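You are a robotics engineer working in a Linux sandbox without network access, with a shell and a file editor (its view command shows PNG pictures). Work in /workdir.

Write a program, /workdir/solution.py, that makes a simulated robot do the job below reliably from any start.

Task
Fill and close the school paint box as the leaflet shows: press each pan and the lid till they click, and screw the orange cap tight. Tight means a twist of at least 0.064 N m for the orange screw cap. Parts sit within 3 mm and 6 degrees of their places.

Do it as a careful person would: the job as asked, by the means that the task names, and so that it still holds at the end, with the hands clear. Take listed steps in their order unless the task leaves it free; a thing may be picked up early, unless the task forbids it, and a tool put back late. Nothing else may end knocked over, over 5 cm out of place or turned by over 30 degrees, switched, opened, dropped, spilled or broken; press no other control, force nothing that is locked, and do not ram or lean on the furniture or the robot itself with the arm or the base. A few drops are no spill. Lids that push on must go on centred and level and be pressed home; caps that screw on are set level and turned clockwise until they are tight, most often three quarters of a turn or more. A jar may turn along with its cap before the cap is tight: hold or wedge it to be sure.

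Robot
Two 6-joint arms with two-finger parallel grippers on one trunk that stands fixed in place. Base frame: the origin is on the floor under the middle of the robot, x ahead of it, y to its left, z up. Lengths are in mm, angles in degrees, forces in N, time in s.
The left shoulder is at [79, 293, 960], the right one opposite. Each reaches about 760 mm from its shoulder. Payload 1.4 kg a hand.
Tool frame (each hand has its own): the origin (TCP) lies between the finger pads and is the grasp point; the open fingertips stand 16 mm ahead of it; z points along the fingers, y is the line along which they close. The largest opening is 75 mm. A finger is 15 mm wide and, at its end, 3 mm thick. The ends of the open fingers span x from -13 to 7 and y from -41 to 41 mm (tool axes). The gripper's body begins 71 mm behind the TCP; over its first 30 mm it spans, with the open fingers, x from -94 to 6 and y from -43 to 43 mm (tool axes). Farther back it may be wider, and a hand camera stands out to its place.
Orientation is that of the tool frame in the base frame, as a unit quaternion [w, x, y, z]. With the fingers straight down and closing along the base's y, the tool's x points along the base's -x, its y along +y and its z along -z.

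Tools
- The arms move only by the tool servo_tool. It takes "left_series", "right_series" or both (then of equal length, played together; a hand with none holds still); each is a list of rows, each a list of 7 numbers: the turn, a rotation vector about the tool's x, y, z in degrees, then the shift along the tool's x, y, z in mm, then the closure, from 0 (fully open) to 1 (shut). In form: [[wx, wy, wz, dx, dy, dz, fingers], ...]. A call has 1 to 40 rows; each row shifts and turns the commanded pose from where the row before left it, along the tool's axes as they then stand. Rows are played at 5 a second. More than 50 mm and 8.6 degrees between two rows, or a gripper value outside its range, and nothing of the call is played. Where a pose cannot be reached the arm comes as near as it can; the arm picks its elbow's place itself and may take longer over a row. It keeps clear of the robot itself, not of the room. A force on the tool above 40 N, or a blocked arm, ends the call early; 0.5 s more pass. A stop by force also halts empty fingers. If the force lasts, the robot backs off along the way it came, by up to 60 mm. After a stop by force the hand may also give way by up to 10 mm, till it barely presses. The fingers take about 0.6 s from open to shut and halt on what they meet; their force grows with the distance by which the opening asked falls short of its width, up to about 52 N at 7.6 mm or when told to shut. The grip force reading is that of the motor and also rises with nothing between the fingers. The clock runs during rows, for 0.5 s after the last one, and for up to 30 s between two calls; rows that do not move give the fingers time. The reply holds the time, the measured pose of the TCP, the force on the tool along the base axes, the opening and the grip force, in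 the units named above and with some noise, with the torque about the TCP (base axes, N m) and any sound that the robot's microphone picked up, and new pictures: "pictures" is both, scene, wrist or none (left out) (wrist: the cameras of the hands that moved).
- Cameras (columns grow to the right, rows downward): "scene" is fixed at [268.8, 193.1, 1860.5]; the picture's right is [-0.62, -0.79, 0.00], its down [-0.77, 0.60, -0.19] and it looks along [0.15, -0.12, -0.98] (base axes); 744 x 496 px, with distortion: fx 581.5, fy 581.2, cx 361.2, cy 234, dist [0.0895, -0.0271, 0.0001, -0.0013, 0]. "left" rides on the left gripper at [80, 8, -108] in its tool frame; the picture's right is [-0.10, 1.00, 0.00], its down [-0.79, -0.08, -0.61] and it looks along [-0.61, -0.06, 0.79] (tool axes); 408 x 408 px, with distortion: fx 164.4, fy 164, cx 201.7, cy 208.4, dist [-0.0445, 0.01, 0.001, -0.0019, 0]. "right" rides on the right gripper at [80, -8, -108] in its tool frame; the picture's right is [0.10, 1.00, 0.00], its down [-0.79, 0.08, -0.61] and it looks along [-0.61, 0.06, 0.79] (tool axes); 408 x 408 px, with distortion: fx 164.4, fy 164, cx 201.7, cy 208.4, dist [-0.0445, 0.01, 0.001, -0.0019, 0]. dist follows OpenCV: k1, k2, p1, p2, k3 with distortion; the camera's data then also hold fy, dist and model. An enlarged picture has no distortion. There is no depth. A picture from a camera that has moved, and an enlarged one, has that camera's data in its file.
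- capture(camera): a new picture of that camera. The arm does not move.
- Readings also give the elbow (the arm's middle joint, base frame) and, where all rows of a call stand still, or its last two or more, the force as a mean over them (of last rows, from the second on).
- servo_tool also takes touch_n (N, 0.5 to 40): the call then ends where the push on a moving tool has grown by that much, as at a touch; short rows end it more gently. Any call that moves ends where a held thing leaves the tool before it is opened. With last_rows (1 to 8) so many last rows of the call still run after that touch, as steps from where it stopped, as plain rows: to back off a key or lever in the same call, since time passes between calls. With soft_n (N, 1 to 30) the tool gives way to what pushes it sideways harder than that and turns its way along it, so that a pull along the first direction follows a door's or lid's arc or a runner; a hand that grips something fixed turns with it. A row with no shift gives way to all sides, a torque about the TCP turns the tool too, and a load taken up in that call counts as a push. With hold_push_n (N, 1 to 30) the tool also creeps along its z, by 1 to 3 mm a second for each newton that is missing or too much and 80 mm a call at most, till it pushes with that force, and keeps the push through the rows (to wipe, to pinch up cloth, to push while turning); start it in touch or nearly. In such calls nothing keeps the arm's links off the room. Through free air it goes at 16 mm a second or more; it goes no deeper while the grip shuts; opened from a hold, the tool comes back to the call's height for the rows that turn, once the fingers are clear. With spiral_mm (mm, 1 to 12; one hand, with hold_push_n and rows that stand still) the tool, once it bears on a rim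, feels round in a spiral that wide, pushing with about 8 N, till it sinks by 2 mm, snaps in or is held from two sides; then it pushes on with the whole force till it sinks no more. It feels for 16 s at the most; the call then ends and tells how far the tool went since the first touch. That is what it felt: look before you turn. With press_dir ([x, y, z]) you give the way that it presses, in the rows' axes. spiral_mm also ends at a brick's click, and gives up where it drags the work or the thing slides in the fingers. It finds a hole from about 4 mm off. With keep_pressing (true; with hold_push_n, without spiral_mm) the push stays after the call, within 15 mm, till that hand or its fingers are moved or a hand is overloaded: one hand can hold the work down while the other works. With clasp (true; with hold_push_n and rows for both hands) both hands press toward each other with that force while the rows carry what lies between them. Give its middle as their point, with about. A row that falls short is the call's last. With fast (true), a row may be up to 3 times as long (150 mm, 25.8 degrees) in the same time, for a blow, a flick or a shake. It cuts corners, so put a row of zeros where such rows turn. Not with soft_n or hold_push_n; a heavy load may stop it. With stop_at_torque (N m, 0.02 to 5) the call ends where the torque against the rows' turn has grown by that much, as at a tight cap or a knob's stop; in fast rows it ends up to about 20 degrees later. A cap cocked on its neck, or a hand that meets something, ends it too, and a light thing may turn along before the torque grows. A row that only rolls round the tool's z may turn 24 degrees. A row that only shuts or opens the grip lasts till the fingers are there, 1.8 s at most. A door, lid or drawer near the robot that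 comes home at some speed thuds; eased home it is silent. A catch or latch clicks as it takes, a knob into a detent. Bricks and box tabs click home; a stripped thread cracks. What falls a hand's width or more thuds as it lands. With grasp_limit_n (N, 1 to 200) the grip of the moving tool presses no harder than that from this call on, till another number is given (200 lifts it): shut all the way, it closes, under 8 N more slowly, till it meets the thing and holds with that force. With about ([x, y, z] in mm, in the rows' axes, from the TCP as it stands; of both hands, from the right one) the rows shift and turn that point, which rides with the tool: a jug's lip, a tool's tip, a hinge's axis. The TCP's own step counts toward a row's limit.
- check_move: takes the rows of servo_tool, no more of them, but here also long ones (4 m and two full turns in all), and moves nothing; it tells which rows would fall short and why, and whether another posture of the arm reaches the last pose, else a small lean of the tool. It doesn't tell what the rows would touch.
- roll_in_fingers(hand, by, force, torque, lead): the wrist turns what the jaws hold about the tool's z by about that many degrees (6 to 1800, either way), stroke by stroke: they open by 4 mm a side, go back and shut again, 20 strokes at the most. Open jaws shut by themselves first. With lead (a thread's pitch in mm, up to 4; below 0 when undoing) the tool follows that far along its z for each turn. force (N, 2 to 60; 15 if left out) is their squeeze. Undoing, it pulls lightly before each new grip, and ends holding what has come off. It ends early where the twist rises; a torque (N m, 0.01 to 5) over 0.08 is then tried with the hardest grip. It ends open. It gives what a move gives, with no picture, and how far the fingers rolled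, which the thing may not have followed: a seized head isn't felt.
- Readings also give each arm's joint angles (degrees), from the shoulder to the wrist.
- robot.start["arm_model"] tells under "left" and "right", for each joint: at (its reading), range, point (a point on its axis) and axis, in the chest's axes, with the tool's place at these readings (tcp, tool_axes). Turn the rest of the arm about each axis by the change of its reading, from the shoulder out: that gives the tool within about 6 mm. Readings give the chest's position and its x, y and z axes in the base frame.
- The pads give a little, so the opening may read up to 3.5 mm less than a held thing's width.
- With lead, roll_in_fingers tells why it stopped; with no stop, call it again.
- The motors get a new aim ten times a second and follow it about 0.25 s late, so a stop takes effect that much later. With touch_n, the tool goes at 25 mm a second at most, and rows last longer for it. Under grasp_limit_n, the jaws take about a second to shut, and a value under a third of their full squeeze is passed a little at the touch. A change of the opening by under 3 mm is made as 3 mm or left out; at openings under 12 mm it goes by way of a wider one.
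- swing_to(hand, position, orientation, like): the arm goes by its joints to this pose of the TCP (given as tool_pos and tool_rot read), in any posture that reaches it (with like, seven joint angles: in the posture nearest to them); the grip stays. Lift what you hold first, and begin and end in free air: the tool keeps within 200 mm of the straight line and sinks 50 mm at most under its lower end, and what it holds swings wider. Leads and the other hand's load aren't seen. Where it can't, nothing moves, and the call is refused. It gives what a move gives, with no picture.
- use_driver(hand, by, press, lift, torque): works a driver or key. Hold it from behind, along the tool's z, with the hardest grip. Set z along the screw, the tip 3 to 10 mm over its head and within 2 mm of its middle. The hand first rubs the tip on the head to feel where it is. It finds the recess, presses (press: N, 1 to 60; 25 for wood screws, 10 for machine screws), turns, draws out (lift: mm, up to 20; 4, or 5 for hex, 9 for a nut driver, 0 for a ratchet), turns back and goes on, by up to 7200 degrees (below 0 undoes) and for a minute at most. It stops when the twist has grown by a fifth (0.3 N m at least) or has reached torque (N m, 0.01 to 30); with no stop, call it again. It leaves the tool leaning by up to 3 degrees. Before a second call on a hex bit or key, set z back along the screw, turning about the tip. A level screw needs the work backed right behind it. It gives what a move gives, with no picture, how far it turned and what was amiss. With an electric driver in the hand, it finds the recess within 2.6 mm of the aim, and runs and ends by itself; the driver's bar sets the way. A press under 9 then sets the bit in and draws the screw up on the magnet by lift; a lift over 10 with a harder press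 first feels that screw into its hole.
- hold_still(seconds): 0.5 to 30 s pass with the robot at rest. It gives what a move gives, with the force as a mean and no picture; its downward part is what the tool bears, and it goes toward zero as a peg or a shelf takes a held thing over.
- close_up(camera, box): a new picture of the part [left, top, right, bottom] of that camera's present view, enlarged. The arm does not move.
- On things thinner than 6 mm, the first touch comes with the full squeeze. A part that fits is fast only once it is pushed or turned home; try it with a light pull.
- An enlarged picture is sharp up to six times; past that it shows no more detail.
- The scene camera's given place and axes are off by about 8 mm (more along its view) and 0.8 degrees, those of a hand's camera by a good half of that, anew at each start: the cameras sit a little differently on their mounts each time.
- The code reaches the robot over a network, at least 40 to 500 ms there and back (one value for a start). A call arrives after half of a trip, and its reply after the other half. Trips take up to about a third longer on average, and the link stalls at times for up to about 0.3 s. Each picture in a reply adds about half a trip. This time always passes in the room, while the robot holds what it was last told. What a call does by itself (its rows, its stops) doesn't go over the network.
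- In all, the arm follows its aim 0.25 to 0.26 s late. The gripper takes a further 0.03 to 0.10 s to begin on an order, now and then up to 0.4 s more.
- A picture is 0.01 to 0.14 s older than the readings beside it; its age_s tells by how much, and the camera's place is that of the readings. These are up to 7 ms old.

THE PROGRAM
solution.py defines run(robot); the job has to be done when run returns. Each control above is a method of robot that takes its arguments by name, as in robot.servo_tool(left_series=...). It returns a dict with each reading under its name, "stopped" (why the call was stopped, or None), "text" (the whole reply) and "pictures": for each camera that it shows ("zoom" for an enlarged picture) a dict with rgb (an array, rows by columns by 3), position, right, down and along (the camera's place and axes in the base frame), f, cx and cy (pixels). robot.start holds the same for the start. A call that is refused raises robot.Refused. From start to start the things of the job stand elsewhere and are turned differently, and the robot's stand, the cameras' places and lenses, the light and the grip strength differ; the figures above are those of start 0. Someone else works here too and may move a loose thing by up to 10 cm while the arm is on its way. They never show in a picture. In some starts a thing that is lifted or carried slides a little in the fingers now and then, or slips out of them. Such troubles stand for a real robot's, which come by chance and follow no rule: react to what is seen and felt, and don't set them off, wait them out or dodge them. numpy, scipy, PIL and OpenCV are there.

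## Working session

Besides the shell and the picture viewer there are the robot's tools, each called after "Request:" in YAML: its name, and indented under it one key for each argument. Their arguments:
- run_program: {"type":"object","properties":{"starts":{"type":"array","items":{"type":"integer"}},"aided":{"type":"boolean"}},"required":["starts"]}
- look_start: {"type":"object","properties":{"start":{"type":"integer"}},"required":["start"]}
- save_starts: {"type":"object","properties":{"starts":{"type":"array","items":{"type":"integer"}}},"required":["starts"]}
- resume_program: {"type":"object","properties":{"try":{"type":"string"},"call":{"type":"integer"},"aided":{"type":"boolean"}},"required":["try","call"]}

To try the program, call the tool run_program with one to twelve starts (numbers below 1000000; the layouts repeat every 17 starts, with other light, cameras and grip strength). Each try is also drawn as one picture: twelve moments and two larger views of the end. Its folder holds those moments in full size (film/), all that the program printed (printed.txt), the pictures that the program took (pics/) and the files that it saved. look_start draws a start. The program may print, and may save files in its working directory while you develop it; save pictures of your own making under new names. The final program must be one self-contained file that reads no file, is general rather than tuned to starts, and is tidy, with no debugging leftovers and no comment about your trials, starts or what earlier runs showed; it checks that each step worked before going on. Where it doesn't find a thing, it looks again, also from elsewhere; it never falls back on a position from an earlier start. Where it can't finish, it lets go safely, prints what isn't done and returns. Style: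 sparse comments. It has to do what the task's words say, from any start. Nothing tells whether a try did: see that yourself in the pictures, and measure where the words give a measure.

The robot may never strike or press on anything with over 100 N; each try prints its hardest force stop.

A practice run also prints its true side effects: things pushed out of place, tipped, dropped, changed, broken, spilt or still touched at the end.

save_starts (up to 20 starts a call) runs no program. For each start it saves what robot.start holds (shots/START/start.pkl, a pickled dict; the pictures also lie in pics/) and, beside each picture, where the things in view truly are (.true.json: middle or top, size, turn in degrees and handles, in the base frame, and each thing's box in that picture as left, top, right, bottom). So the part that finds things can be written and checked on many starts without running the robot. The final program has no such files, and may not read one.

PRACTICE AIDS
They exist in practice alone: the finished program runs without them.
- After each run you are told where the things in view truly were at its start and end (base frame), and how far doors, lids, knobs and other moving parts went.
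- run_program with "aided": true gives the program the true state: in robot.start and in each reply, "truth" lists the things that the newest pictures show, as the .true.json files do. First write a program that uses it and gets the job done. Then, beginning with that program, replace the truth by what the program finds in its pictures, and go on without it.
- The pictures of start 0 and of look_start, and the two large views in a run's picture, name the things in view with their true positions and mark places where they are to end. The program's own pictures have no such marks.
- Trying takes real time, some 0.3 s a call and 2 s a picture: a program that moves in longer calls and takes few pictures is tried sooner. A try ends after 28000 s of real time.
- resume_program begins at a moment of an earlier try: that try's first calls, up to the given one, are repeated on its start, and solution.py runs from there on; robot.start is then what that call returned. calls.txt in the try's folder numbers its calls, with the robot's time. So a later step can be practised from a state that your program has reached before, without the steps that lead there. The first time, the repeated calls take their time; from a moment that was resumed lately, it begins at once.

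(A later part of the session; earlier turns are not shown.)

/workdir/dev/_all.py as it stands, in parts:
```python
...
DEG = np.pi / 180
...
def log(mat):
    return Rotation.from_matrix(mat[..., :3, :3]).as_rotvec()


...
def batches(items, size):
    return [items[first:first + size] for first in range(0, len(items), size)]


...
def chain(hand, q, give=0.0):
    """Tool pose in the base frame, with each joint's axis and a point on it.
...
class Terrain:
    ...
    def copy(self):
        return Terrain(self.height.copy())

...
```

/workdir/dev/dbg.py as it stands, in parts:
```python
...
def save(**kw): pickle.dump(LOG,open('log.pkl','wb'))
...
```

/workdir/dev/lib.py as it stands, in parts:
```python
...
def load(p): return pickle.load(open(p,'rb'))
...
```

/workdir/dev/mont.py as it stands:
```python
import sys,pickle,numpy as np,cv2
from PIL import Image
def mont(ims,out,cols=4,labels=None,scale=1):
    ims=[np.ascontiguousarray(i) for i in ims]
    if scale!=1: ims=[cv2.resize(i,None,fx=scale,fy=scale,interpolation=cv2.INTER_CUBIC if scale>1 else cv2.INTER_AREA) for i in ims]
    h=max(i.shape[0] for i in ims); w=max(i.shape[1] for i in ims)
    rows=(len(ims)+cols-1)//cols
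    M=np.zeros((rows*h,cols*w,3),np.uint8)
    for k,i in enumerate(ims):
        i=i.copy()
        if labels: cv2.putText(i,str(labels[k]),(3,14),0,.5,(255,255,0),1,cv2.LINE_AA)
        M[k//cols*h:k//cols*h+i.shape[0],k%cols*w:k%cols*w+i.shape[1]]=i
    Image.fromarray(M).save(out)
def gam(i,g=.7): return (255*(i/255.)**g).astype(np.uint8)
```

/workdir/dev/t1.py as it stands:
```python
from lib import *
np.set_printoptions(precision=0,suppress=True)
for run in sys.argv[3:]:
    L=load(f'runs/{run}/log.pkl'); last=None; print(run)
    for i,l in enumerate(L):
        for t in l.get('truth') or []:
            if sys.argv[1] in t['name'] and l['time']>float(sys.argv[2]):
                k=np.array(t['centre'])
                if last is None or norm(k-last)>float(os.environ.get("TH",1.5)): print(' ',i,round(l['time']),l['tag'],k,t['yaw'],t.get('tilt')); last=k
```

View /workdir/pics/a.png

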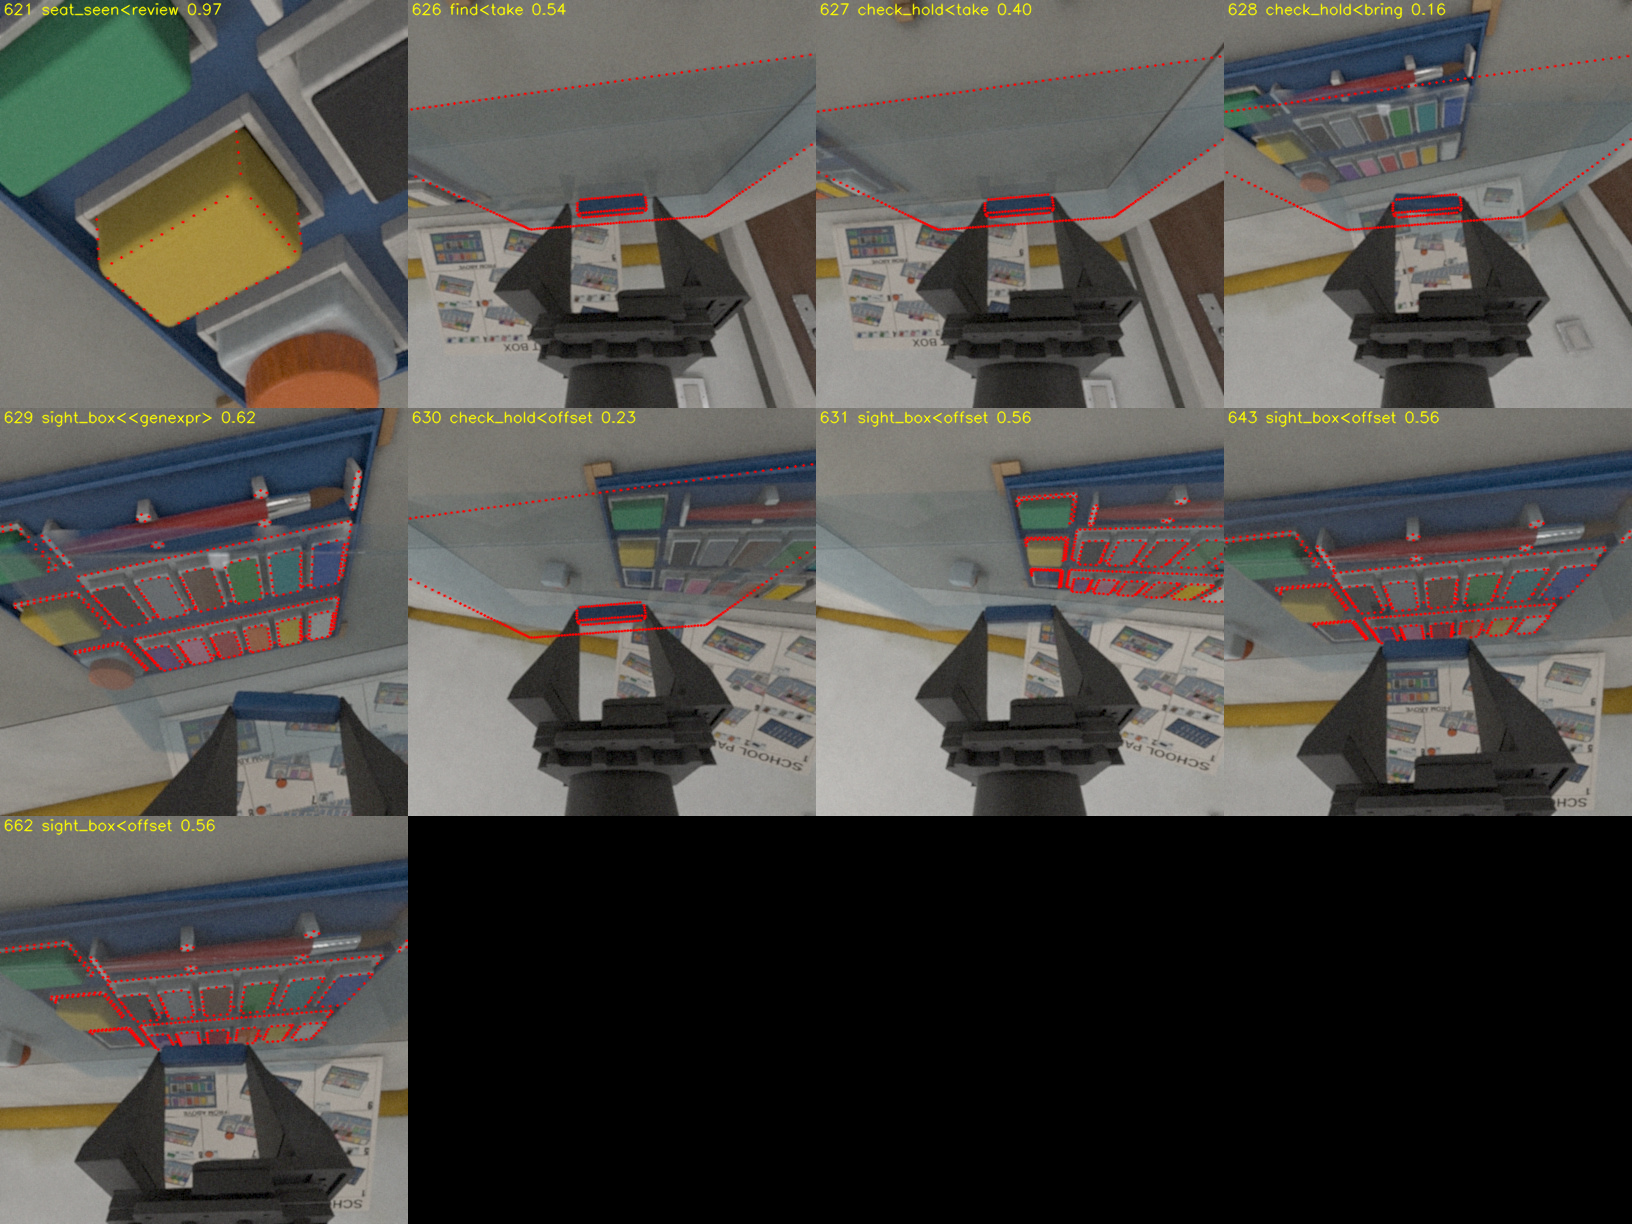

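```bash
cd /workdir && cat src/15_calib.py | head -101; cat dev/lib.py; cat > dev/q7.py <<'E'
from lib import *
np.set_printoptions(precision=1,suppress=True,linewidth=200)
L=load('runs/'+sys.argv[1]+'/log.pkl')
for i in range(int(sys.argv[2]),int(sys.argv[3])):
    l=L[i]; print(i,l['tag'],round(l['time']),l['hand'],l['tool'][:3,3],l['q']/DEG, chain(l['hand'],l['q'])[0][:3,3])
E
python dev/q7.py 030_start96 622 636; sed -n 1748,1775p runs/030_start96/calls.txt
```

```text
# ---------------------------------------------------------------- self-calibration

class Calibration:
    """Where an arm's tool and camera truly are in the box's frame, learnt from what the camera sees.

    The unknowns are the box's pose, the joints' offsets, their sag and the camera's seat.
    For fine work in one posture, a patch takes up what they leave unexplained.
    """

    SPREAD = np.r_[sigmas((30, 30, 15), (0.3, 0.3, 2)), np.multiply((0.4, 0.5, 0.5, 3, 3, 3), DEG),
                   np.multiply((0, 0.05, 0.05, 0.1, 0.1, 0), DEG / 100) + 1e-9, sigmas(4, 0.6)]
    DROOP = np.multiply((0, -0.45, 0.5, 0, 0, 0), DEG)
    SAG = np.multiply((0, 0.17, -0.1, 0.52, 0.61, 0), DEG / 100)
    LEAN = np.multiply((0, 0, 0, 0, 0.6, 0), DEG)
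    PLAY = sigmas(0.8, 0.13)

    def __init__(self, hand, box, seat):
        self.hand, self.box, self.seat = hand, box, seat
        self.values, self.spread = np.zeros(24), np.diag(self.SPREAD ** 2)
        self.sightings, self.seat_info = [], np.zeros((6, 6))
        self.seat_sum, self.patch = np.zeros(6), np.eye(4)

    def slack(self, q, values):
        tool, axes, points = chain(self.hand, q)
        weight = apply(tool, [[-40.0, 0, -100]])
        lever = (np.cross(weight - points, -Z) * axes).sum(-1)
        return self.DROOP + values[6:12] + (self.SAG + values[12:18]) * lever

    @staticmethod
    def give(values):
        return 3.5 * abs(values[9]) / DEG

    def base(self, values):
        return self.patch @ inv(moved(self.box, self.LEAN + values[:6]))

    def tool(self, q, values=None):
        values = self.values if values is None else values
        return self.base(values) @ chain(self.hand, q + self.slack(q, values), self.give(values))[0]

    def mount(self, values=None):
        return moved(self.seat, (self.values if values is None else values)[18:])

    def camera(self, q, values=None):
        return self.tool(q, values) @ self.mount(values)

    def joints(self, tool):
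        """The joint readings at which the tool truly has this pose, and how much farther the arm may stretch."""
        give = self.give(self.values)
        q, stretch = joints(self.hand, inv(self.base(self.values)) @ tool, give)
        return q - self.slack(q, self.values), FULL_STRETCH - max(12, 0.8 * give) - stretch

    def slopes(self, q):
        here = self.camera(q)
        return np.stack([gap(here, self.camera(q, self.values + 1e-5 * e)) / 1e-5 for e in np.eye(24)], -1)

    def doubt(self, q):
        """Covariance of the camera's pose at these joint readings."""
        slopes = self.slopes(q)
        return slopes @ self.spread @ slopes.T + np.diag(self.PLAY ** 2)

    def pin(self, q, camera):
        patch = camera @ inv(self.camera(q)) @ self.patch
        self.patch = pose(exp(log(patch)), patch[:3, 3])

    def unpin(self):
        self.patch = np.eye(4)

    def add_camera(self, q, camera, info):
        self.sightings.append((q, camera, np.linalg.solve(np.eye(6) + info * self.PLAY ** 2, info)))
        self.solve()

    def add_mount(self, mount, info):
        self.seat_info = self.seat_info + info
        self.seat_sum = self.seat_sum + info @ gap(self.seat, mount)
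        self.solve()

    def solve(self):
        self.unpin()
        for _ in range(2 if len(self.sightings) < 8 else 1):
            info, pull = np.diag(self.SPREAD ** -2.0), -self.values / self.SPREAD ** 2
            info[18:, 18:] += self.seat_info
            pull[18:] += self.seat_sum - self.seat_info @ self.values[18:]
            if self.sightings:
                q, seen, trust = map(np.array, zip(*self.sightings))
                slopes, miss = self.slopes(q), gap(self.camera(q), seen)
                if len(q) > 4:
                    trust = trust / (1 + np.einsum("ni,nij,nj->n", miss, trust, miss) / 30)[:, None, None]
                info += np.einsum("nia,nij,njb->ab", slopes, trust, slopes, optimize=True)
                pull += np.einsum("nia,nij,nj->a", slopes, trust, miss)
            scale = np.outer(self.SPREAD, self.SPREAD)
            self.spread = np.linalg.inv(info * scale) * scale
            self.values = self.values + self.spread @ pull


def carry_over(frm, to):
    """Turns a small step of a rigid thing, given at one point, into its step at another point."""
    out = np.eye(6)
    out[:3, 3:] = np.cross(np.eye(3), to - frm).T
    return out
import pickle,glob,sys,time,os
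sys.path.insert(0,'/workdir/dev')
from mont import *
exec(compile(''.join(open(f).read() for f in sorted(glob.glob('/workdir/src/[0-9]*.py'))),'/workdir/dev/_all.py','exec'))
open('/workdir/dev/_all.py','w').write(''.join(open(f).read() for f in sorted(glob.glob('/workdir/src/[0-9]*.py'))))
np.set_printoptions(precision=2,suppress=True,linewidth=200)
def rtool(r,h):
    q=r[h+'_tool_rot']; return pose(Rotation.from_quat([*q[1:],q[0]]).as_matrix(),r[h+'_tool_pos'])
def pcam(p):
    return pose(Rotation.from_matrix(np.array([p['right'],p['down'],p['along']]).T).as_matrix(),p['position'])
def load(p): return pickle.load(open(p,'rb'))
def draw(view,edges,scale=2,col=(255,0,0),im=None,g=.7):
    if im is None:
        im=gam(view.rgb.clip(0,255),g); im[view.clear<.5]=(im[view.clear<.5]*.7+[0,30,0]).astype('u1')
        im=cv2.resize(im,None,fx=scale,fy=scale,interpolation=cv2.INTER_CUBIC)
    if edges is not None:
      pts=edges.points if hasattr(edges,'points') else edges
      for u in view.pixels(pts)[0]:
        if abs(u).max()<5000: cv2.circle(im,tuple((((u+.5)*scale-.5)*16).round().astype(int).tolist()),16,col,-1,cv2.LINE_AA,4)
    return im
def dg(s): return np.r_[s[:3],s[3:]/DEG]
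def lview(l,block=True):
    if 'rgb' not in l: l['rgb']=cv2.imdecode(l['jpg'],1)[...,::-1 if l.get('bgr') else 1].copy()
    v=View(dict(rgb=l['rgb'],f=l['f'],cx=l['centre'][0]+.5,cy=l['centre'][1]+.5),l['cam']); v.tool=l['tool']; v.opening=l['opening']; v.raw=l['rgb']
    if block: v.block_fingers(l['tool'],l['opening'])
    return v
622 find<take 2280 left [ 25.5 291.1  78.5] [ 8.1 55.7 59.7 39.2 -2.6 11.4] [603.5 378.6 822.1]
623 find<take 2280 left [ 25.5 291.1  78.5] [ 8.1 55.7 59.7 39.2 -2.6 11.4] [603.5 378.6 822.1]
624 find<take 2286 left [ 37.9 280.4  63.1] [ 6.9 59.5 56.1 38.5 -2.5  9.9] [616.1 368.1 806.6]
625 find<take 2292 left [ 37.6 281.4  54.2] [ 7.  60.5 56.2 37.8 -2.5 10.3] [615.7 369.  797.8]
626 find<take 2297 left [ 36.9 282.7  55.1] [ 7.1 60.  56.9 37.4 -2.3 10.4] [615.  370.3 798.7]
627 check_hold<take 2301 left [ 29.3 282.5  74.1] [ 7.1 59.  54.  43.5 -2.2 10.4] [607.4 370.2 818.2]
628 check_hold<bring 2309 left [ -6.4  40.6 123.3] [-22.4  56.1  48.   54.6  18.2 -13.1] [572.6 134.8 871.2]
629 sight_box<<genexpr> 2309 left [ -6.4  40.6 123.3] [-22.4  56.1  48.   54.6  18.2 -13.1] [572.6 134.8 871.2]
630 check_hold<offset 2320 left [-21.3 -92.9  98.5] [-30.   57.5  53.1  38.4   1.  -23.8] [557.   -4.4 844.5]
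631 sight_box<offset 2320 left [-20.8 -93.2  98.7] [-30.   57.5  53.1  38.2   1.  -24. ] [557.6  -4.8 844.7]
632 check_hold<bring 2327 left [-12.6   1.5 106.8] [-24.2  57.4  48.7  51.8  12.  -17.6] [566.2  95.9 853.7]
633 sight_box<<genexpr> 2327 left [-12.7   1.4 106.9] [-24.2  57.4  48.8  51.8  12.  -17.6] [566.1  95.8 853.9]
634 check_hold<offset 2338 left [-6.  -1.  74.8] [-24.3  58.4  54.7  42.8  12.2 -17.5] [573.3  92.8 821.7]
635 sight_box<offset 2338 left [-6.  -1.  74.8] [-24.3  58.4  54.7  42.8  12.2 -17.5] [573.3  92.8 821.7]
1748 2304.6 s servo_tool
1749 2306.1 s servo_tool
1750 2307.1 s swing_to
1751 2309.2 s servo_tool
1752 2309.5 s close_up
1753 2310.1 s close_up
1754 2311.6 s servo_tool
1755 2312.8 s servo_tool
1756 2314.0 s servo_tool
1757 2315.1 s servo_tool
1758 2320.1 s servo_tool
1759 2320.3 s close_up
1760 2320.9 s close_up
1761 2324.4 s servo_tool
1762 2326.6 s servo_tool
1763 2326.9 s close_up
1764 2327.5 s close_up
1765 2329.0 s servo_tool
1766 2330.3 s servo_tool
1767 2331.4 s servo_tool
1768 2332.6 s servo_tool
1769 2337.5 s servo_tool
1770 2337.7 s close_up
1771 2338.3 s close_up
1772 2341.5 s servo_tool
1773 2341.8 s close_up
1774 2342.3 s close_up
1775 2345.5 s servo_tool
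```

```bash
cd /workdir && sed -n 60,137p src/10_geom.py; cat src/55_grasp.py src/57_steps.py
```

```text
def sigmas(mm, degrees):
    return np.r_[np.broadcast_to(mm, 3), np.broadcast_to(degrees, 3) * DEG]


def batches(items, size):
    return [items[first:first + size] for first in range(0, len(items), size)]


def corners(lo, hi):
    return np.array(list(itertools.product(*zip(lo, hi))), float)


# ---------------------------------------------------------------- arm kinematics

DOWN = np.diag([-1.0, 1.0, -1.0])
UPPER_ARM, FOREARM, ELBOW_BEND, WRIST = 264.0, np.hypot(245, 60), np.arctan2(60, 245), 74.0
FULL_STRETCH = UPPER_ARM + FOREARM + 1
TOOL_OFFSET = np.array([44.0, 0, 166.3])


def arm_root(hand):
    return np.array([60.0, 300.0 * SIDE[hand], 960.0])


def facing(yaw, tilt):
    """Fingers down, then leaned forward by tilt and turned by yaw (degrees)."""
    return rot(Z, np.multiply(yaw, DEG)) @ rot(Y, np.multiply(tilt, -DEG)) @ DOWN


def chain(hand, q, give=0.0):
    """Tool pose in the base frame, with each joint's axis and a point on it.

    Near full stretch the wrist falls short of what the joints say, the more so the greater give is.
    """
    q = np.moveaxis(np.asarray(q, float), -1, 0)
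    spin = rot(Z, q[0])
    out, across = spin[..., 0], spin[..., 1]

    def link(length, from_up):
        return length * (np.sin(from_up)[..., None] * out + np.cos(from_up)[..., None] * Z)

    shoulder = arm_root(hand) + 20 * out
    elbow = shoulder + link(UPPER_ARM, q[1])
    span = elbow + link(FOREARM, q[1] + q[2] - ELBOW_BEND) - shoulder
    wrist = shoulder + span - unit(span) * give ** 2 / 4 / (FULL_STRETCH - norm(span))[..., None]
    centre = wrist + link(WRIST, q[1] + q[2] + q[3])
    pitched = spin @ rot(Y, q[1] + q[2] + q[3] - np.pi)
    turn = pitched @ rot(X, q[4]) @ DOWN @ rot(Z, q[5])
    axes = np.stack([Z + 0 * out, across, across, across, pitched[..., 0], turn[..., 2]], -2)
    points = np.stack([shoulder - 20 * out, shoulder, elbow, wrist, centre, centre], -2)
    return pose(turn, centre + turn @ TOOL_OFFSET), axes, points


def jacobian(hand, q):
    tool, axes, points = chain(hand, q)
    lever = np.cross(axes, tool[..., None, :3, 3] - points)
    return np.swapaxes(np.concatenate([lever, axes], -1), -1, -2)


def joints(hand, tool, give=0.0):
    """Joint angles for tool poses in the base frame, and how far the arm is stretched."""
    turn = tool[..., :3, :3]
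    w = tool[..., :3, 3] - turn @ TOOL_OFFSET - arm_root(hand)
    spin = np.arctan2(w[..., 1], w[..., 0])
    local = rot(Z, -spin) @ turn
    pitch = np.arctan2(local[..., 0, 2], -local[..., 2, 2])
    sway = np.arcsin(np.clip(local[..., 1, 2], -1, 1))
    ahead = np.cos(pitch)[..., None] * local[..., 0, :] + np.sin(pitch)[..., None] * local[..., 2, :]
    roll = np.arctan2(ahead[..., 1], -ahead[..., 0])
    r = np.hypot(w[..., 0], w[..., 1]) - 20 - WRIST * np.sin(pitch)
    h = w[..., 2] + WRIST * np.cos(pitch)
    spare = FULL_STRETCH - np.hypot(r, h)
    stretch = FULL_STRETCH - (spare + np.sign(spare) * np.sqrt(np.maximum(spare ** 2 - give ** 2, 0))) / 2
    bend = np.arccos(np.clip((stretch ** 2 - UPPER_ARM ** 2 - FOREARM ** 2) / (2 * UPPER_ARM * FOREARM), -1, 1))
    lift = np.arctan2(r, h) - np.arctan2(FOREARM * np.sin(bend), UPPER_ARM + FOREARM * np.cos(bend))
    elbow = bend + ELBOW_BEND
    return np.stack([spin, lift, elbow, np.pi - lift - elbow - pitch, sway, roll], -1), stretch


# ---------------------------------------------------------------- ways to hold a part

PAD = np.array([(x, 0, z) for z in np.arange(TIP - 0.5, 3, -1.0) for x in np.arange(-16, 6, 1.0)
                if np.interp(-z, -FINGER[:, 0], FINGER[:, 1]) < x < 5])
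NIP = np.array([0, 0, TIP - 4.5])
TURN_STEP = 7.5


YAWS, TILTS = np.arange(-180, 180, 15), np.arange(-37.5, 53, TURN_STEP)
RESTS = turned_up(np.r_[np.eye(3), -np.eye(3)], 15)  # row 6 * yaw + face


def tightness(clearance):
    return np.where(clearance > 1, 2 * np.exp(-(np.maximum(clearance, 1) - 1) / 1.5), np.inf)


def settling(shape, up):
    """For directions in a part's frame that point up: the face that ends on top, and a cost for the fall onto it."""
    reach = np.sort(abs(up) / shape.half, -1)
    axis = (abs(up) / shape.half).argmax(-1)
    face = axis + 3 * (np.take_along_axis(up, axis[..., None], -1)[..., 0] < 0)
    slope, tall = reach[..., 1] / reach[..., 2], shape.half[axis] / shape.half.min()
    return face, np.where((slope < 0.56) & (tall < 2.7), 3 * slope + 0.5 * (tall - 1), np.inf), slope < 0.01


class Grasps:
    """Tool poses in a part's frame that pinch its body, with the width held and a cost for a poor hold.

    The stances are the pairs of a grasp and a tilt of the hand with which the part can be put on flat ground.
    """

    def __init__(self, shape):
        rows = [row for face in shape.pieces[0].faces() for row in self.pinches(shape, *face)]
        self.tools, self.widths, self.costs = map(np.array, zip(*rows))
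        self.kinds = np.array([np.argmax(angle_between(RESTS, rest, shape.turns) < DEG) for rest in RESTS], np.uint8)
        hands, holds = facing(0, TILTS), inv(self.tools)
        turns = hands @ holds[:, None, :3, :3]
        face, fall, level = settling(shape, turns[..., 2, :])
        hull = np.concatenate(shape.hulls)
        lowest = np.concatenate([(apply(some, hull) @ hands[:, 2].T).min(1) for some in batches(holds, 300)])
        cost = fall + tightness((hand_points(30) @ hands[:, 2].T).min(0) - lowest)
        self.grasp, self.tilt = pairs = np.nonzero(np.isfinite(cost))
        self.stance_costs, self.level = cost[pairs].astype(np.float32), level[pairs]
        faces, nearest = face[pairs], np.zeros(len(self.grasp), int)
        for k in range(6):
            nearest[faces == k] = k + 6 * np.einsum("pij,rij->pr", turns[pairs][faces == k], RESTS[k::6]).argmax(1)
        self.rests = self.kinds[(nearest + 6 * YAWS[:, None] // 15) % len(RESTS)]

    @staticmethod
    def pinches(shape, axis, width, flat):
        close, u, v = np.roll(np.eye(3), -axis, 0)
        spots = [0 * X] + [way * k for way in (u, v, -u, -v) for k in abs(way) @ flat - np.arange(-1, 8, 1.5) if k > 1]
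        sides = (1,) if (shape.turns @ close @ close).min() < -0.99 else (1, -1)
        hand = hand_points(width)
        for side, angle in itertools.product(sides, np.arange(0, 360, TURN_STEP) * DEG):
            ahead = rot(close, angle) @ u
            turn = np.c_[np.cross(side * close, ahead), side * close, ahead]
            for spot in spots + [-ahead * k for k in (-3, 2, 5, 8, 11)]:
                pad = (PAD - NIP) @ turn.T + spot
                touch = np.clip((flat - abs(pad)).min(1) / 2 + 0.5, 0, 1)
                middle = touch @ pad / max(touch.sum(), 1)
                cost = 3 * max(0, 1 - touch.sum() / min(90, 2 * (flat @ u) * (flat @ v))) + norm(middle[:2]) / 8
                if cost < 2.6:
                    tool = pose(turn, shape.pieces[0].centre + spot - turn @ NIP)
                    points = apply(tool, hand)
                    if not any((abs(points - piece.centre) < piece.half + (1, 1, 3)).all(1).any() for piece in shape.solids[1:]):
                        yield tool, width, cost


grasps_of = functools.cache(Grasps)


def way_out(tool):
    """The direction nearest to straight up in which the open fingers can leave a part."""
    closing = tool[..., :3, 1]
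    return unit(Z - closing * closing[..., 2:])


def backed(tool, distance):
    return pose(tool[..., :3, :3], tool[..., :3, 3] + distance * way_out(tool))


def strain(arm, tools, widths, terrain, gaps, spare=0.0):
    """The cost of having the tool at these poses: infinite if out of reach or if the hand does not fit in.

    The hand has to fit with the jaws opened past the widths by each of the gaps but the last, which is only wished for.
    """
    layout = tools.shape[:-2]
    tools, widths = tools.reshape(-1, 4, 4), np.broadcast_to(widths, layout).ravel()
    cost = np.full(len(tools), np.inf)
    for width in np.unique(widths):
        hands = [hand_points(min(width + extra, OPEN)) for extra in gaps]
        for some in batches(np.flatnonzero((widths == width) & (tools[:, 2, 2] < -0.5)), 500):
            margin = arm.room(tools[some])[1] - spare
            some, margin = some[margin > 0], margin[margin > 0]
            *needed, wished = (terrain.clearance(apply(tools[some], hand)) for hand in hands)
            cost[some] = (tightness(np.min(needed, 0)) + np.minimum(tightness(wished) / 2, 1.2) + 2 * np.exp(-margin / 5)
                          + 2 * (1 + tools[some, 2, 2]) + 4 * abs(tools[some, 2, 1]))
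    return cost.reshape(layout)


# ---------------------------------------------------------------- the leaflet's steps

# goal: the part's pose in the box; depth: how far it goes into its place; grip: the squeeze that it is held with.
Step = collections.namedtuple("Step", "name shape goal depth grip")
ACROSS = rot(Z, np.pi / 2)
STEPS = [Step(colour + " pan", PAN, pose(ACROSS, (x, y, 12.5)), 5, 40)
         for colour, (x, y) in zip(PAINTS, itertools.product(PAN_ROWS, PAN_COLUMNS))]
STEPS += [Step("water well", WELL, pose(None, (39, -88, 16.5)), 9.2, 25),
          Step("cap", CAP, pose(None, (39, -88, 30)), 6.5, 15),
          Step("brush", BRUSH, pose(rot(X, -np.pi / 2), (BRUSH_LINE, 28, 16.4)), 8, 15),
          Step("eraser", ERASER, pose(ACROSS, (-51, -88, 11.4)), 5, 15),
          Step("dabber", DABBER, pose(ACROSS, (-9, -88, 13)), 6, 8),
          Step("lid", LID, pose(None, (0, 0, 26.3)), 3.3, 50)]
CLICKING = (PAN, LID)
```

```bash
cd /workdir && ls runs/030_start96 runs/030_start96/film | head -40; cat runs/030_start96/printed.txt | head -20; python dev/t1.py "water well" 1500 030_start96 | tail -8
```

```text
runs/030_start96:
calls.txt
film
film.png
log.pkl
parts.pkl
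pics
printed.txt
solution.py
trace.txt

runs/030_start96/film:
00_0s.png
01_56s.png
02_149s.png
03_242s.png
04_459s.png
05_706s.png
06_972s.png
07_1218s.png
08_1670s.png
09_2054s.png
10_2664s.png
11_2925s.png
Stopped: not found: lid. Not done: lid
[849]  inserted purple pan False [-169.3 -210.9   -4.    -0.5    0.3  -75. ]
[1589]  inserted water well False [-152.7  252.1   -3.6   -0.4    0.3   11. ]
[2114] SETBACK eraser the part may not be in its place transfer fit_in carry_out
[2179] SETBACK dabber the part may not be in its place transfer fit_in carry_out
[2305]   !! left ['follow', 'travel', 'bring'] ['stops so far: 2', 'stopped in row 10 (left hand): the arm was
[2305] SETBACK lid stopped in row 10 (left hand): the arm was blocked; the comm follow travel bring
[2320] SETBACK lid the part is far off its place line_up insert transfer
[2418]  poke lid
done 17 cpu 385 clicks 12 mem [545, 528]
  472 1653 check_hold<take [461.  58. 785.] -135.0 1
  473 1656 check_hold<bring [612.   4. 799.] -179.0 3
  475 1662 check_hold<offset [613.   1. 780.] -179.0 3
  477 1666 check_hold<offset [614.   2. 769.] -179.0 3
  499 1731 sight_box<seat_seen [615.   1. 768.] -179.0 0
  564 2114 sight_box<seat_seen [614.   3. 768.] -179.0 0
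  628 2309 check_hold<bring [615.   1. 768.] 180.0 0
  630 2320 check_hold<offset [ 612. -123.  769.] -7.0 97
```

View /workdir/runs/030_start96/film.png

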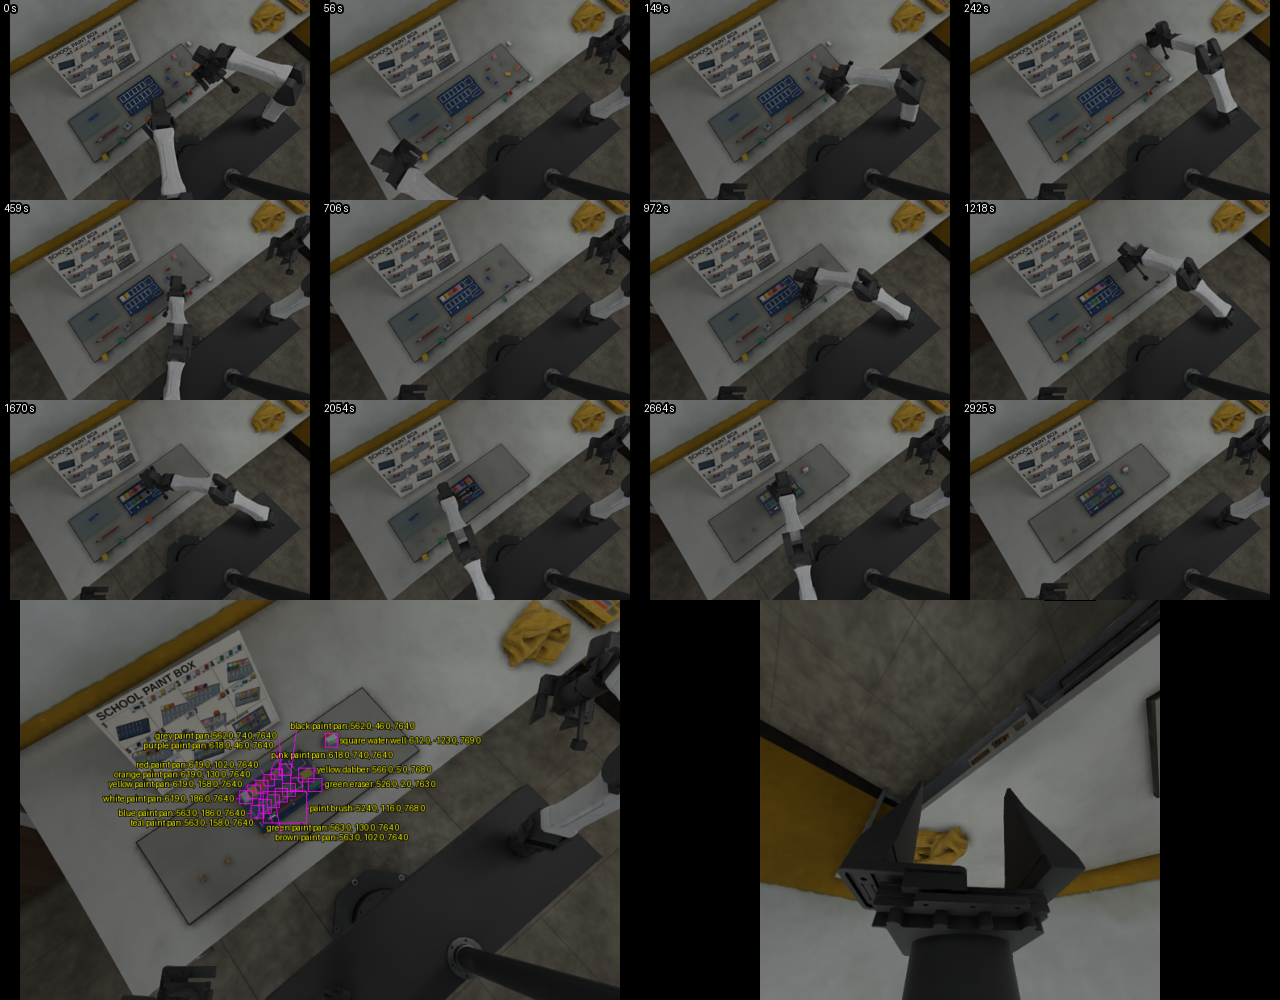

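```bash
cd /workdir && cat > dev/v6.py <<'E'
from lib import *
L=load(glob.glob('runs/'+sys.argv[1])[0]+'/log.pkl'); ims=[]
idx=list(map(int,sys.argv[2:]))
for i in idx:
    l=L[i]; im=gam(cv2.imdecode(l['jpg'],1)[...,::-1].copy()); im=cv2.resize(im,None,fx=2,fy=2,interpolation=cv2.INTER_CUBIC)
    for u in l.get('uv',[])[::2]:
        if abs(u).max()<2000: cv2.circle(im,tuple(((u*2+.5)*16).round().astype(int).tolist()),16,(255,0,0),-1,cv2.LINE_AA,4)
    ims.append(im)
Image.fromarray(np.vstack([np.hstack(r+[0*r[0]]*(2-len(r))) for r in batches(ims,2)])).save('pics/a.png')
E
python dev/v6.py 030_start96 627 628; grep '|62[6-9]\]\|63[0-3]\]' runs/030_start96/trace.txt | cut -c1-170; cat src/40_shapes.py
```

```text
[2297|626]    track find<take 0.54 242 [-0.   0.7  0.3 -0.  -0.   0. ] open 75.0
[2301|627]    slid? 0.48 225 [ 0.6  0.  -1.2  0.1 -0.3  0. ]
[2301|627]    hold take 0.4 227 1 [ 0.1  0.  -0.2 -0.2 -0.3 -0.1] open 59.5
[2301|627]  taken 59.5 paint []
[2301|627]  bring insert [ 0.   0.  78.3] tilt 29 up [0. 0. 1.]
[2305|627] **   !! left ['follow', 'travel', 'bring'] ['stops so far: 2', 'stopped in row 10 (left hand): the arm was blocked; the commanded pose is now the measured one'
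[2305|627] ** SETBACK lid stopped in row 10 (left hand): the arm was blocked; the comm follow travel bring
[2306|627]  bring insert [ 0.   0.  78.3] tilt 29 up [0. 0. 1.]
[2309|628]    slid? 0.2 236 [ -0.4   0.   -1.3  -0.2 -18.9   1.4]
[2309|628]    hold bring 0.16 228 2 [ 0.1 -0.   0.1 -0.  -0.1 -0.1] open 60.4
[2309|629]    box l True 0.62 546 [-1.7 -7.2  0.6 -0.6  0.4 -0.4]
[2320|630]    slid? 0.35 228 [ 0.5  0.   0.7 -0.9  4.4  0.8]
[2320|630]    hold offset 0.23 228 3 [ 0.2  0.   0.1 -0.  -0.1  0.2] open 60.1
[2320|631]    box l True 0.56 428 [-0.3  5.2 -1.4 -0.   0.2  0.3]
[2320|631] ** SETBACK lid the part is far off its place line_up insert transfer
[2324|631]  bring insert [ 0.   0.  78.3] tilt 29 up [0. 0. 1.]
[2327|632]    slid? 0.37 227 [-0.2  0.   0.3 -0.7  3.6  2. ]
[2327|632]    hold bring 0.2 228 4 [ 0.1  0.   0.1 -0.1  0.1  0.1] open 60.1
[2327|633]    box l True 0.66 530 [ 0.8 -0.5  0.6 -0.1  0.1  0. ]


# ---------------------------------------------------------------- the parts' shapes

class Solid:
    """A convex piece with rounded edges. Each edge point lies between two faces, with normals a and b."""

    sign, creased, vivid = 0, True, False

    def outline(self, eye):
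        """The fields of Edges, and which of them are in sight, for eyes of shape (..., 3)."""
        sight = unit(eye[..., None, :] - self.base)
        a, b = (sight * self.a).sum(-1), (sight * self.b).sum(-1)
        ridge = unit(self.a + self.b)
        rim = a * b < 0
        out = unit(np.cross(self.along, sight))
        out *= np.sign((out * ridge).sum(-1, keepdims=True) + 1e-9)
        radius = np.broadcast_to(self.radius, len(self.base))
        points = self.base + radius[:, None] * np.where(rim[..., None], out, ridge)
        blur = np.where(rim, 0.12, 0.12 + 0.25 * radius)
        crease = (np.minimum(a, b) > 0.3) & self.creased
        sign = np.where(rim & self.vivid, 3, self.sign)
        return points, np.broadcast_to(self.along, points.shape), out, sign, blur, rim | crease

    def hull(self):
        return self.base + self.a * np.max(self.radius) + self.b * np.max(self.radius)

    def crossing(self, eye, way, axes):
        first, last = ((self.centre + side * (self.half - 0.3) - eye)[..., axes] / way[..., axes] for side in (-1, 1))
        return np.minimum(first, last).max(-1), np.maximum(first, last).min(-1)


class Block(Solid):
    def __init__(self, size, radius, height=0.0, step=2.5, vivid=False):
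        self.half, self.radius, self.centre, self.vivid = np.divide(size, 2), radius, height * Z, vivid
        rows = []
        for i, sa, sb in itertools.product(range(3), (-1, 1), (-1, 1)):
            along, a, b = np.roll(np.eye(3), -i, 0) * [[1], [sa], [sb]]
            n = round(2 * (self.half[i] - radius) / step)
            rows += [(self.centre + (a + b + along * (2 * k + 1 - n) / n) * (self.half - radius), along, a, b)
                     for k in range(n)]
        self.base, self.along, self.a, self.b = np.swapaxes(rows, 0, 1)

    def faces(self):
        """For each way to pinch it: the closing axis, the width, and the half size of the face that the pads meet."""
        return [(axis, 2 * self.half[axis], self.half - 0.5 * np.max(self.radius)) for axis in range(3)]

    def hull(self):
        return self.centre + corners(-self.half, self.half)

    def hides(self, eye, points):
        enter, leave = self.crossing(eye, points - eye + 1e-9, [0, 1, 2])
        return (enter < leave) & (enter < 1)


class Drum(Solid):
    def __init__(self, width, length, radius, height=0.0, step=2.5, vivid=False):
        self.half, self.radius, self.centre, self.vivid = np.array([width, width, length]) / 2, radius, height * Z, vivid
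        n = round(np.pi * width / step)
        self.a = np.tile(rot(Z, np.arange(n) * 2 * np.pi / n) @ X, (2, 1))
        self.b = np.repeat([Z, -Z], n, 0)
        self.base, self.along = self.centre + (self.a + self.b) * (self.half - radius), np.cross(Z, self.a)
        n = round(length / step)
        self.levels = np.tile((2 * np.arange(n) + 1 - n) / n * (length / 2 - radius), 2)

    def faces(self):
        return [(0, 2 * self.half[0], np.array([9, 2, self.half[2] - 0.5]))]

    def outline(self, eye):
        toward = unit(eye * (1, 1, 0))[..., None, :]
        lean = np.minimum(self.half[0] / norm(eye[..., :2]), 1)[..., None, None]
        sides = np.repeat([-1, 1], len(self.levels) // 2)[:, None]
        out = lean * toward + np.sqrt(1 - lean ** 2) * sides * np.cross(Z, toward)
        points = self.centre + out * self.half[0] + self.levels[:, None] * Z
        steep = np.broadcast_to((norm(unit(eye)[..., :2]) > 0.3)[..., None], points.shape[:-1])
        flanks = points, np.broadcast_to(Z, points.shape), out, np.full(steep.shape, 3 * self.vivid), np.full(steep.shape, 0.25), steep
        return [np.concatenate(pair, eye.ndim - 1) for pair in zip(super().outline(eye), flanks)]

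    def hides(self, eye, points):
        way = points - eye + 1e-9
        enter, leave = self.crossing(eye, way, [2])
        square = (way[..., :2] ** 2).sum(-1)
        nearest = -(eye * way)[..., :2].sum(-1) / square
        depth = ((self.half[0] - 0.3) ** 2 - ((eye + nearest[..., None] * way)[..., :2] ** 2).sum(-1)) / square
        chord = np.sqrt(np.maximum(depth, 0))
        enter, leave = np.maximum(enter, nearest - chord), np.minimum(leave, nearest + chord)
        return (enter < leave) & (enter < 1)


class Lathe:
    """A slender piece turned about z, given as rows of height and radius. It is painted between its first two marks."""

    def __init__(self, profile, marks, step=2.5):
        self.heights, self.radii = np.transpose(profile)
        self.levels = np.tile(np.arange(self.heights[0] + 1, self.heights[-1], step), 2)
        self.marks, self.centre = np.repeat(marks, 3), 0 * Z

    def faces(self):
        return [(0, 2 * self.radii.max(), np.array([9, 1.5, 14]))]

    def hull(self):
        half = np.array([self.radii.max(), self.radii.max(), self.heights[-1]])
        return corners(-half, half)

    def outline(self, eye):
        toward = unit(eye * (1, 1, 0))[..., None, :]
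        flank = np.repeat([-1, 1], len(self.levels) // 2)[:, None] * np.cross(Z, toward)
        ring = unit(toward + np.resize([-0.6, 0, 0.6], len(self.marks))[:, None] * np.cross(Z, toward))
        out, levels = np.concatenate([flank, ring], -2), np.r_[self.levels, self.marks]
        points = out * np.interp(levels, self.heights, self.radii)[:, None] + levels[:, None] * Z
        along = np.concatenate([0 * flank + Z, np.cross(Z, ring)], -2)
        out = np.concatenate([flank, 0 * ring + np.outer(np.sign(self.marks), Z)], -2)
        seen = norm(unit(eye[..., None, :] - points)[..., :2]) > 0.3
        sign = np.broadcast_to(3 * (levels <= self.marks[3]), seen.shape)
        return points, along, out, sign, np.full(seen.shape, 0.2), seen

    def hides(self, eye, points):
        way = points - eye + 1e-9
        nearest = -(eye * way)[..., :2].sum(-1) / (way[..., :2] ** 2).sum(-1)
        spot = eye + nearest[..., None] * way
        return (nearest < 1) & (norm(spot[..., :2]) < np.interp(spot[..., 2], self.heights, self.radii, 0, 0))


class Shell(Block):
    """A block of clear, bluish plastic: only its rim shows, and it hides nothing."""

    sign, creased = 2, False

    def hides(self, eye, points):
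        return np.zeros(points.shape[:-1], bool)


class Mouth:
    """The rim of a round opening in a face that looks up (side 1) or down (-1)."""

    def __init__(self, width, height, side, step=2.5):
        n = round(np.pi * width / step)
        self.out, self.side = rot(Z, np.arange(n) * 2 * np.pi / n) @ X, side
        self.points = height * Z + self.out * width / 2

    def outline(self, eye):
        seen = unit(eye[..., None, :] - self.points)[..., 2] * self.side > 0.25
        points, along, out = (np.broadcast_to(v, seen.shape + (3,)) for v in (self.points, np.cross(Z, self.out), self.out))
        return points, along, out, np.full(seen.shape, -1), np.full(seen.shape, 0.15), seen

    @staticmethod
    def hides(eye, points):
        return np.zeros(points.shape[:-1], bool)


class Shape:
    """A part made of pieces, about the middle of its size. The turns leave it the same.

    It is held by its first piece, which the grip makes narrower by the share squash.
    """

    def __init__(self, name, size, pieces, turns, squash=0.0):
        self.name, self.half, self.pieces, self.turns = name, np.divide(size, 2), pieces, np.array(turns)
        self.squash = squash
        self.corners = corners(-self.half, self.half)
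        self.rim = np.concatenate([np.linspace(a, b, int(norm(a - b) / 15) + 2) for a, b in itertools.combinations(self.corners, 2)
                                   if np.sum(a != b) == 1])
        self.solids = [piece for piece in pieces if not isinstance(piece, Mouth)]
        self.hulls = [piece.hull() for piece in self.solids]

    def outline(self, eye):
        parts = []
        for piece in self.pieces:
            *fields, seen = piece.outline(eye)
            for other in self.pieces:
                if other is not piece:
                    seen = seen & ~other.hides(eye[..., None, :], fields[0])
            parts.append((*fields, seen))
        return [np.concatenate(field, eye.ndim - 1) for field in zip(*parts)]

    def edges(self, view, place):
        *fields, seen = self.outline((view.eye - place[:3, 3]) @ place[:3, :3])
        return Edges(*fields)[seen]

    def hides(self, place, eye, points):
        start, ends = (eye - place[:3, 3]) @ place[:3, :3], (points - place[:3, 3]) @ place[:3, :3]
        return np.any([piece.hides(start, ends) for piece in self.pieces], 0)


class Pan(Shape):
    """A white body with a cake of paint on top. The rim around the cake is brighter than what borders on it."""

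    def __init__(self):
        body, cake = Block((22, 32, 13.5), 1.2, -0.75), Block((19.6, 29.6, 1.5), 0.7, 6.75)
        upper, foot = body.a[:, 2] + body.b[:, 2] > 0, cake.a[:, 2] + cake.b[:, 2] < 0
        body.sign, body.creased, cake.creased = upper * 1, ~upper, False
        cake.base[foot] += (cake.a + cake.b)[foot] * cake.radius
        cake.radius = cake.radius * ~foot
        super().__init__("pan", (22, 32, 15), [body, cake], spins(2))

    def outline(self, eye):
        points, along, out, sign, blur, seen = super().outline(eye)
        body, eye = self.pieces[0], eye[..., None, :]
        beside = points + 0.6 * out
        on_rim = body.hides(eye, eye + 2 * (beside - eye)) & (np.arange(seen.shape[-1]) >= len(body.base))
        return points, along, out, np.where(on_rim, -1, sign), blur, seen


def spins(n):
    return list(rot(Z, np.arange(n) * 2 * np.pi / n))


ANY_WAY_UP = spins(2) + [turn @ rot(X, np.pi) for turn in spins(2)]
PAN = Pan()
WELL = Shape("well", (34, 34, 25.3), [Block((34, 34, 18), 3.9, -3.65), Drum(24, 7.3, 0.3, 9), Mouth(21.3, 12.65, 1)], spins(4))
DABBER = Shape("dabber", (36, 26, 18), [Block((36, 26, 18), 2.8, vivid=True)], ANY_WAY_UP, 0.17)
ERASER = Shape("eraser", (40, 18, 15), [Block((40, 18, 15), 2, vivid=True)], ANY_WAY_UP, 0.03)
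CAP = Shape("cap", (31.7, 31.7, 12), [Drum(31.7, 12, 1.4, vivid=True)], spins(24))
BRUSH = Shape("brush", (9, 9, 152), [Lathe(((-76, 2.7), (-60, 3.5), (-40, 4.3), (34, 4.3), (45, 3.8), (56, 3.5), (62, 4.1),
                                             (66, 3.5), (71, 2.5), (76, 0.6)), (-76, 34, 56))], spins(24))
LID = Shape("lid", (150, 240, 35.4), [Block((12, 60, 14), 2, 24.7), Shell((149.8, 239.8, 35.4), 0.3, 0, 4)], spins(2))
```

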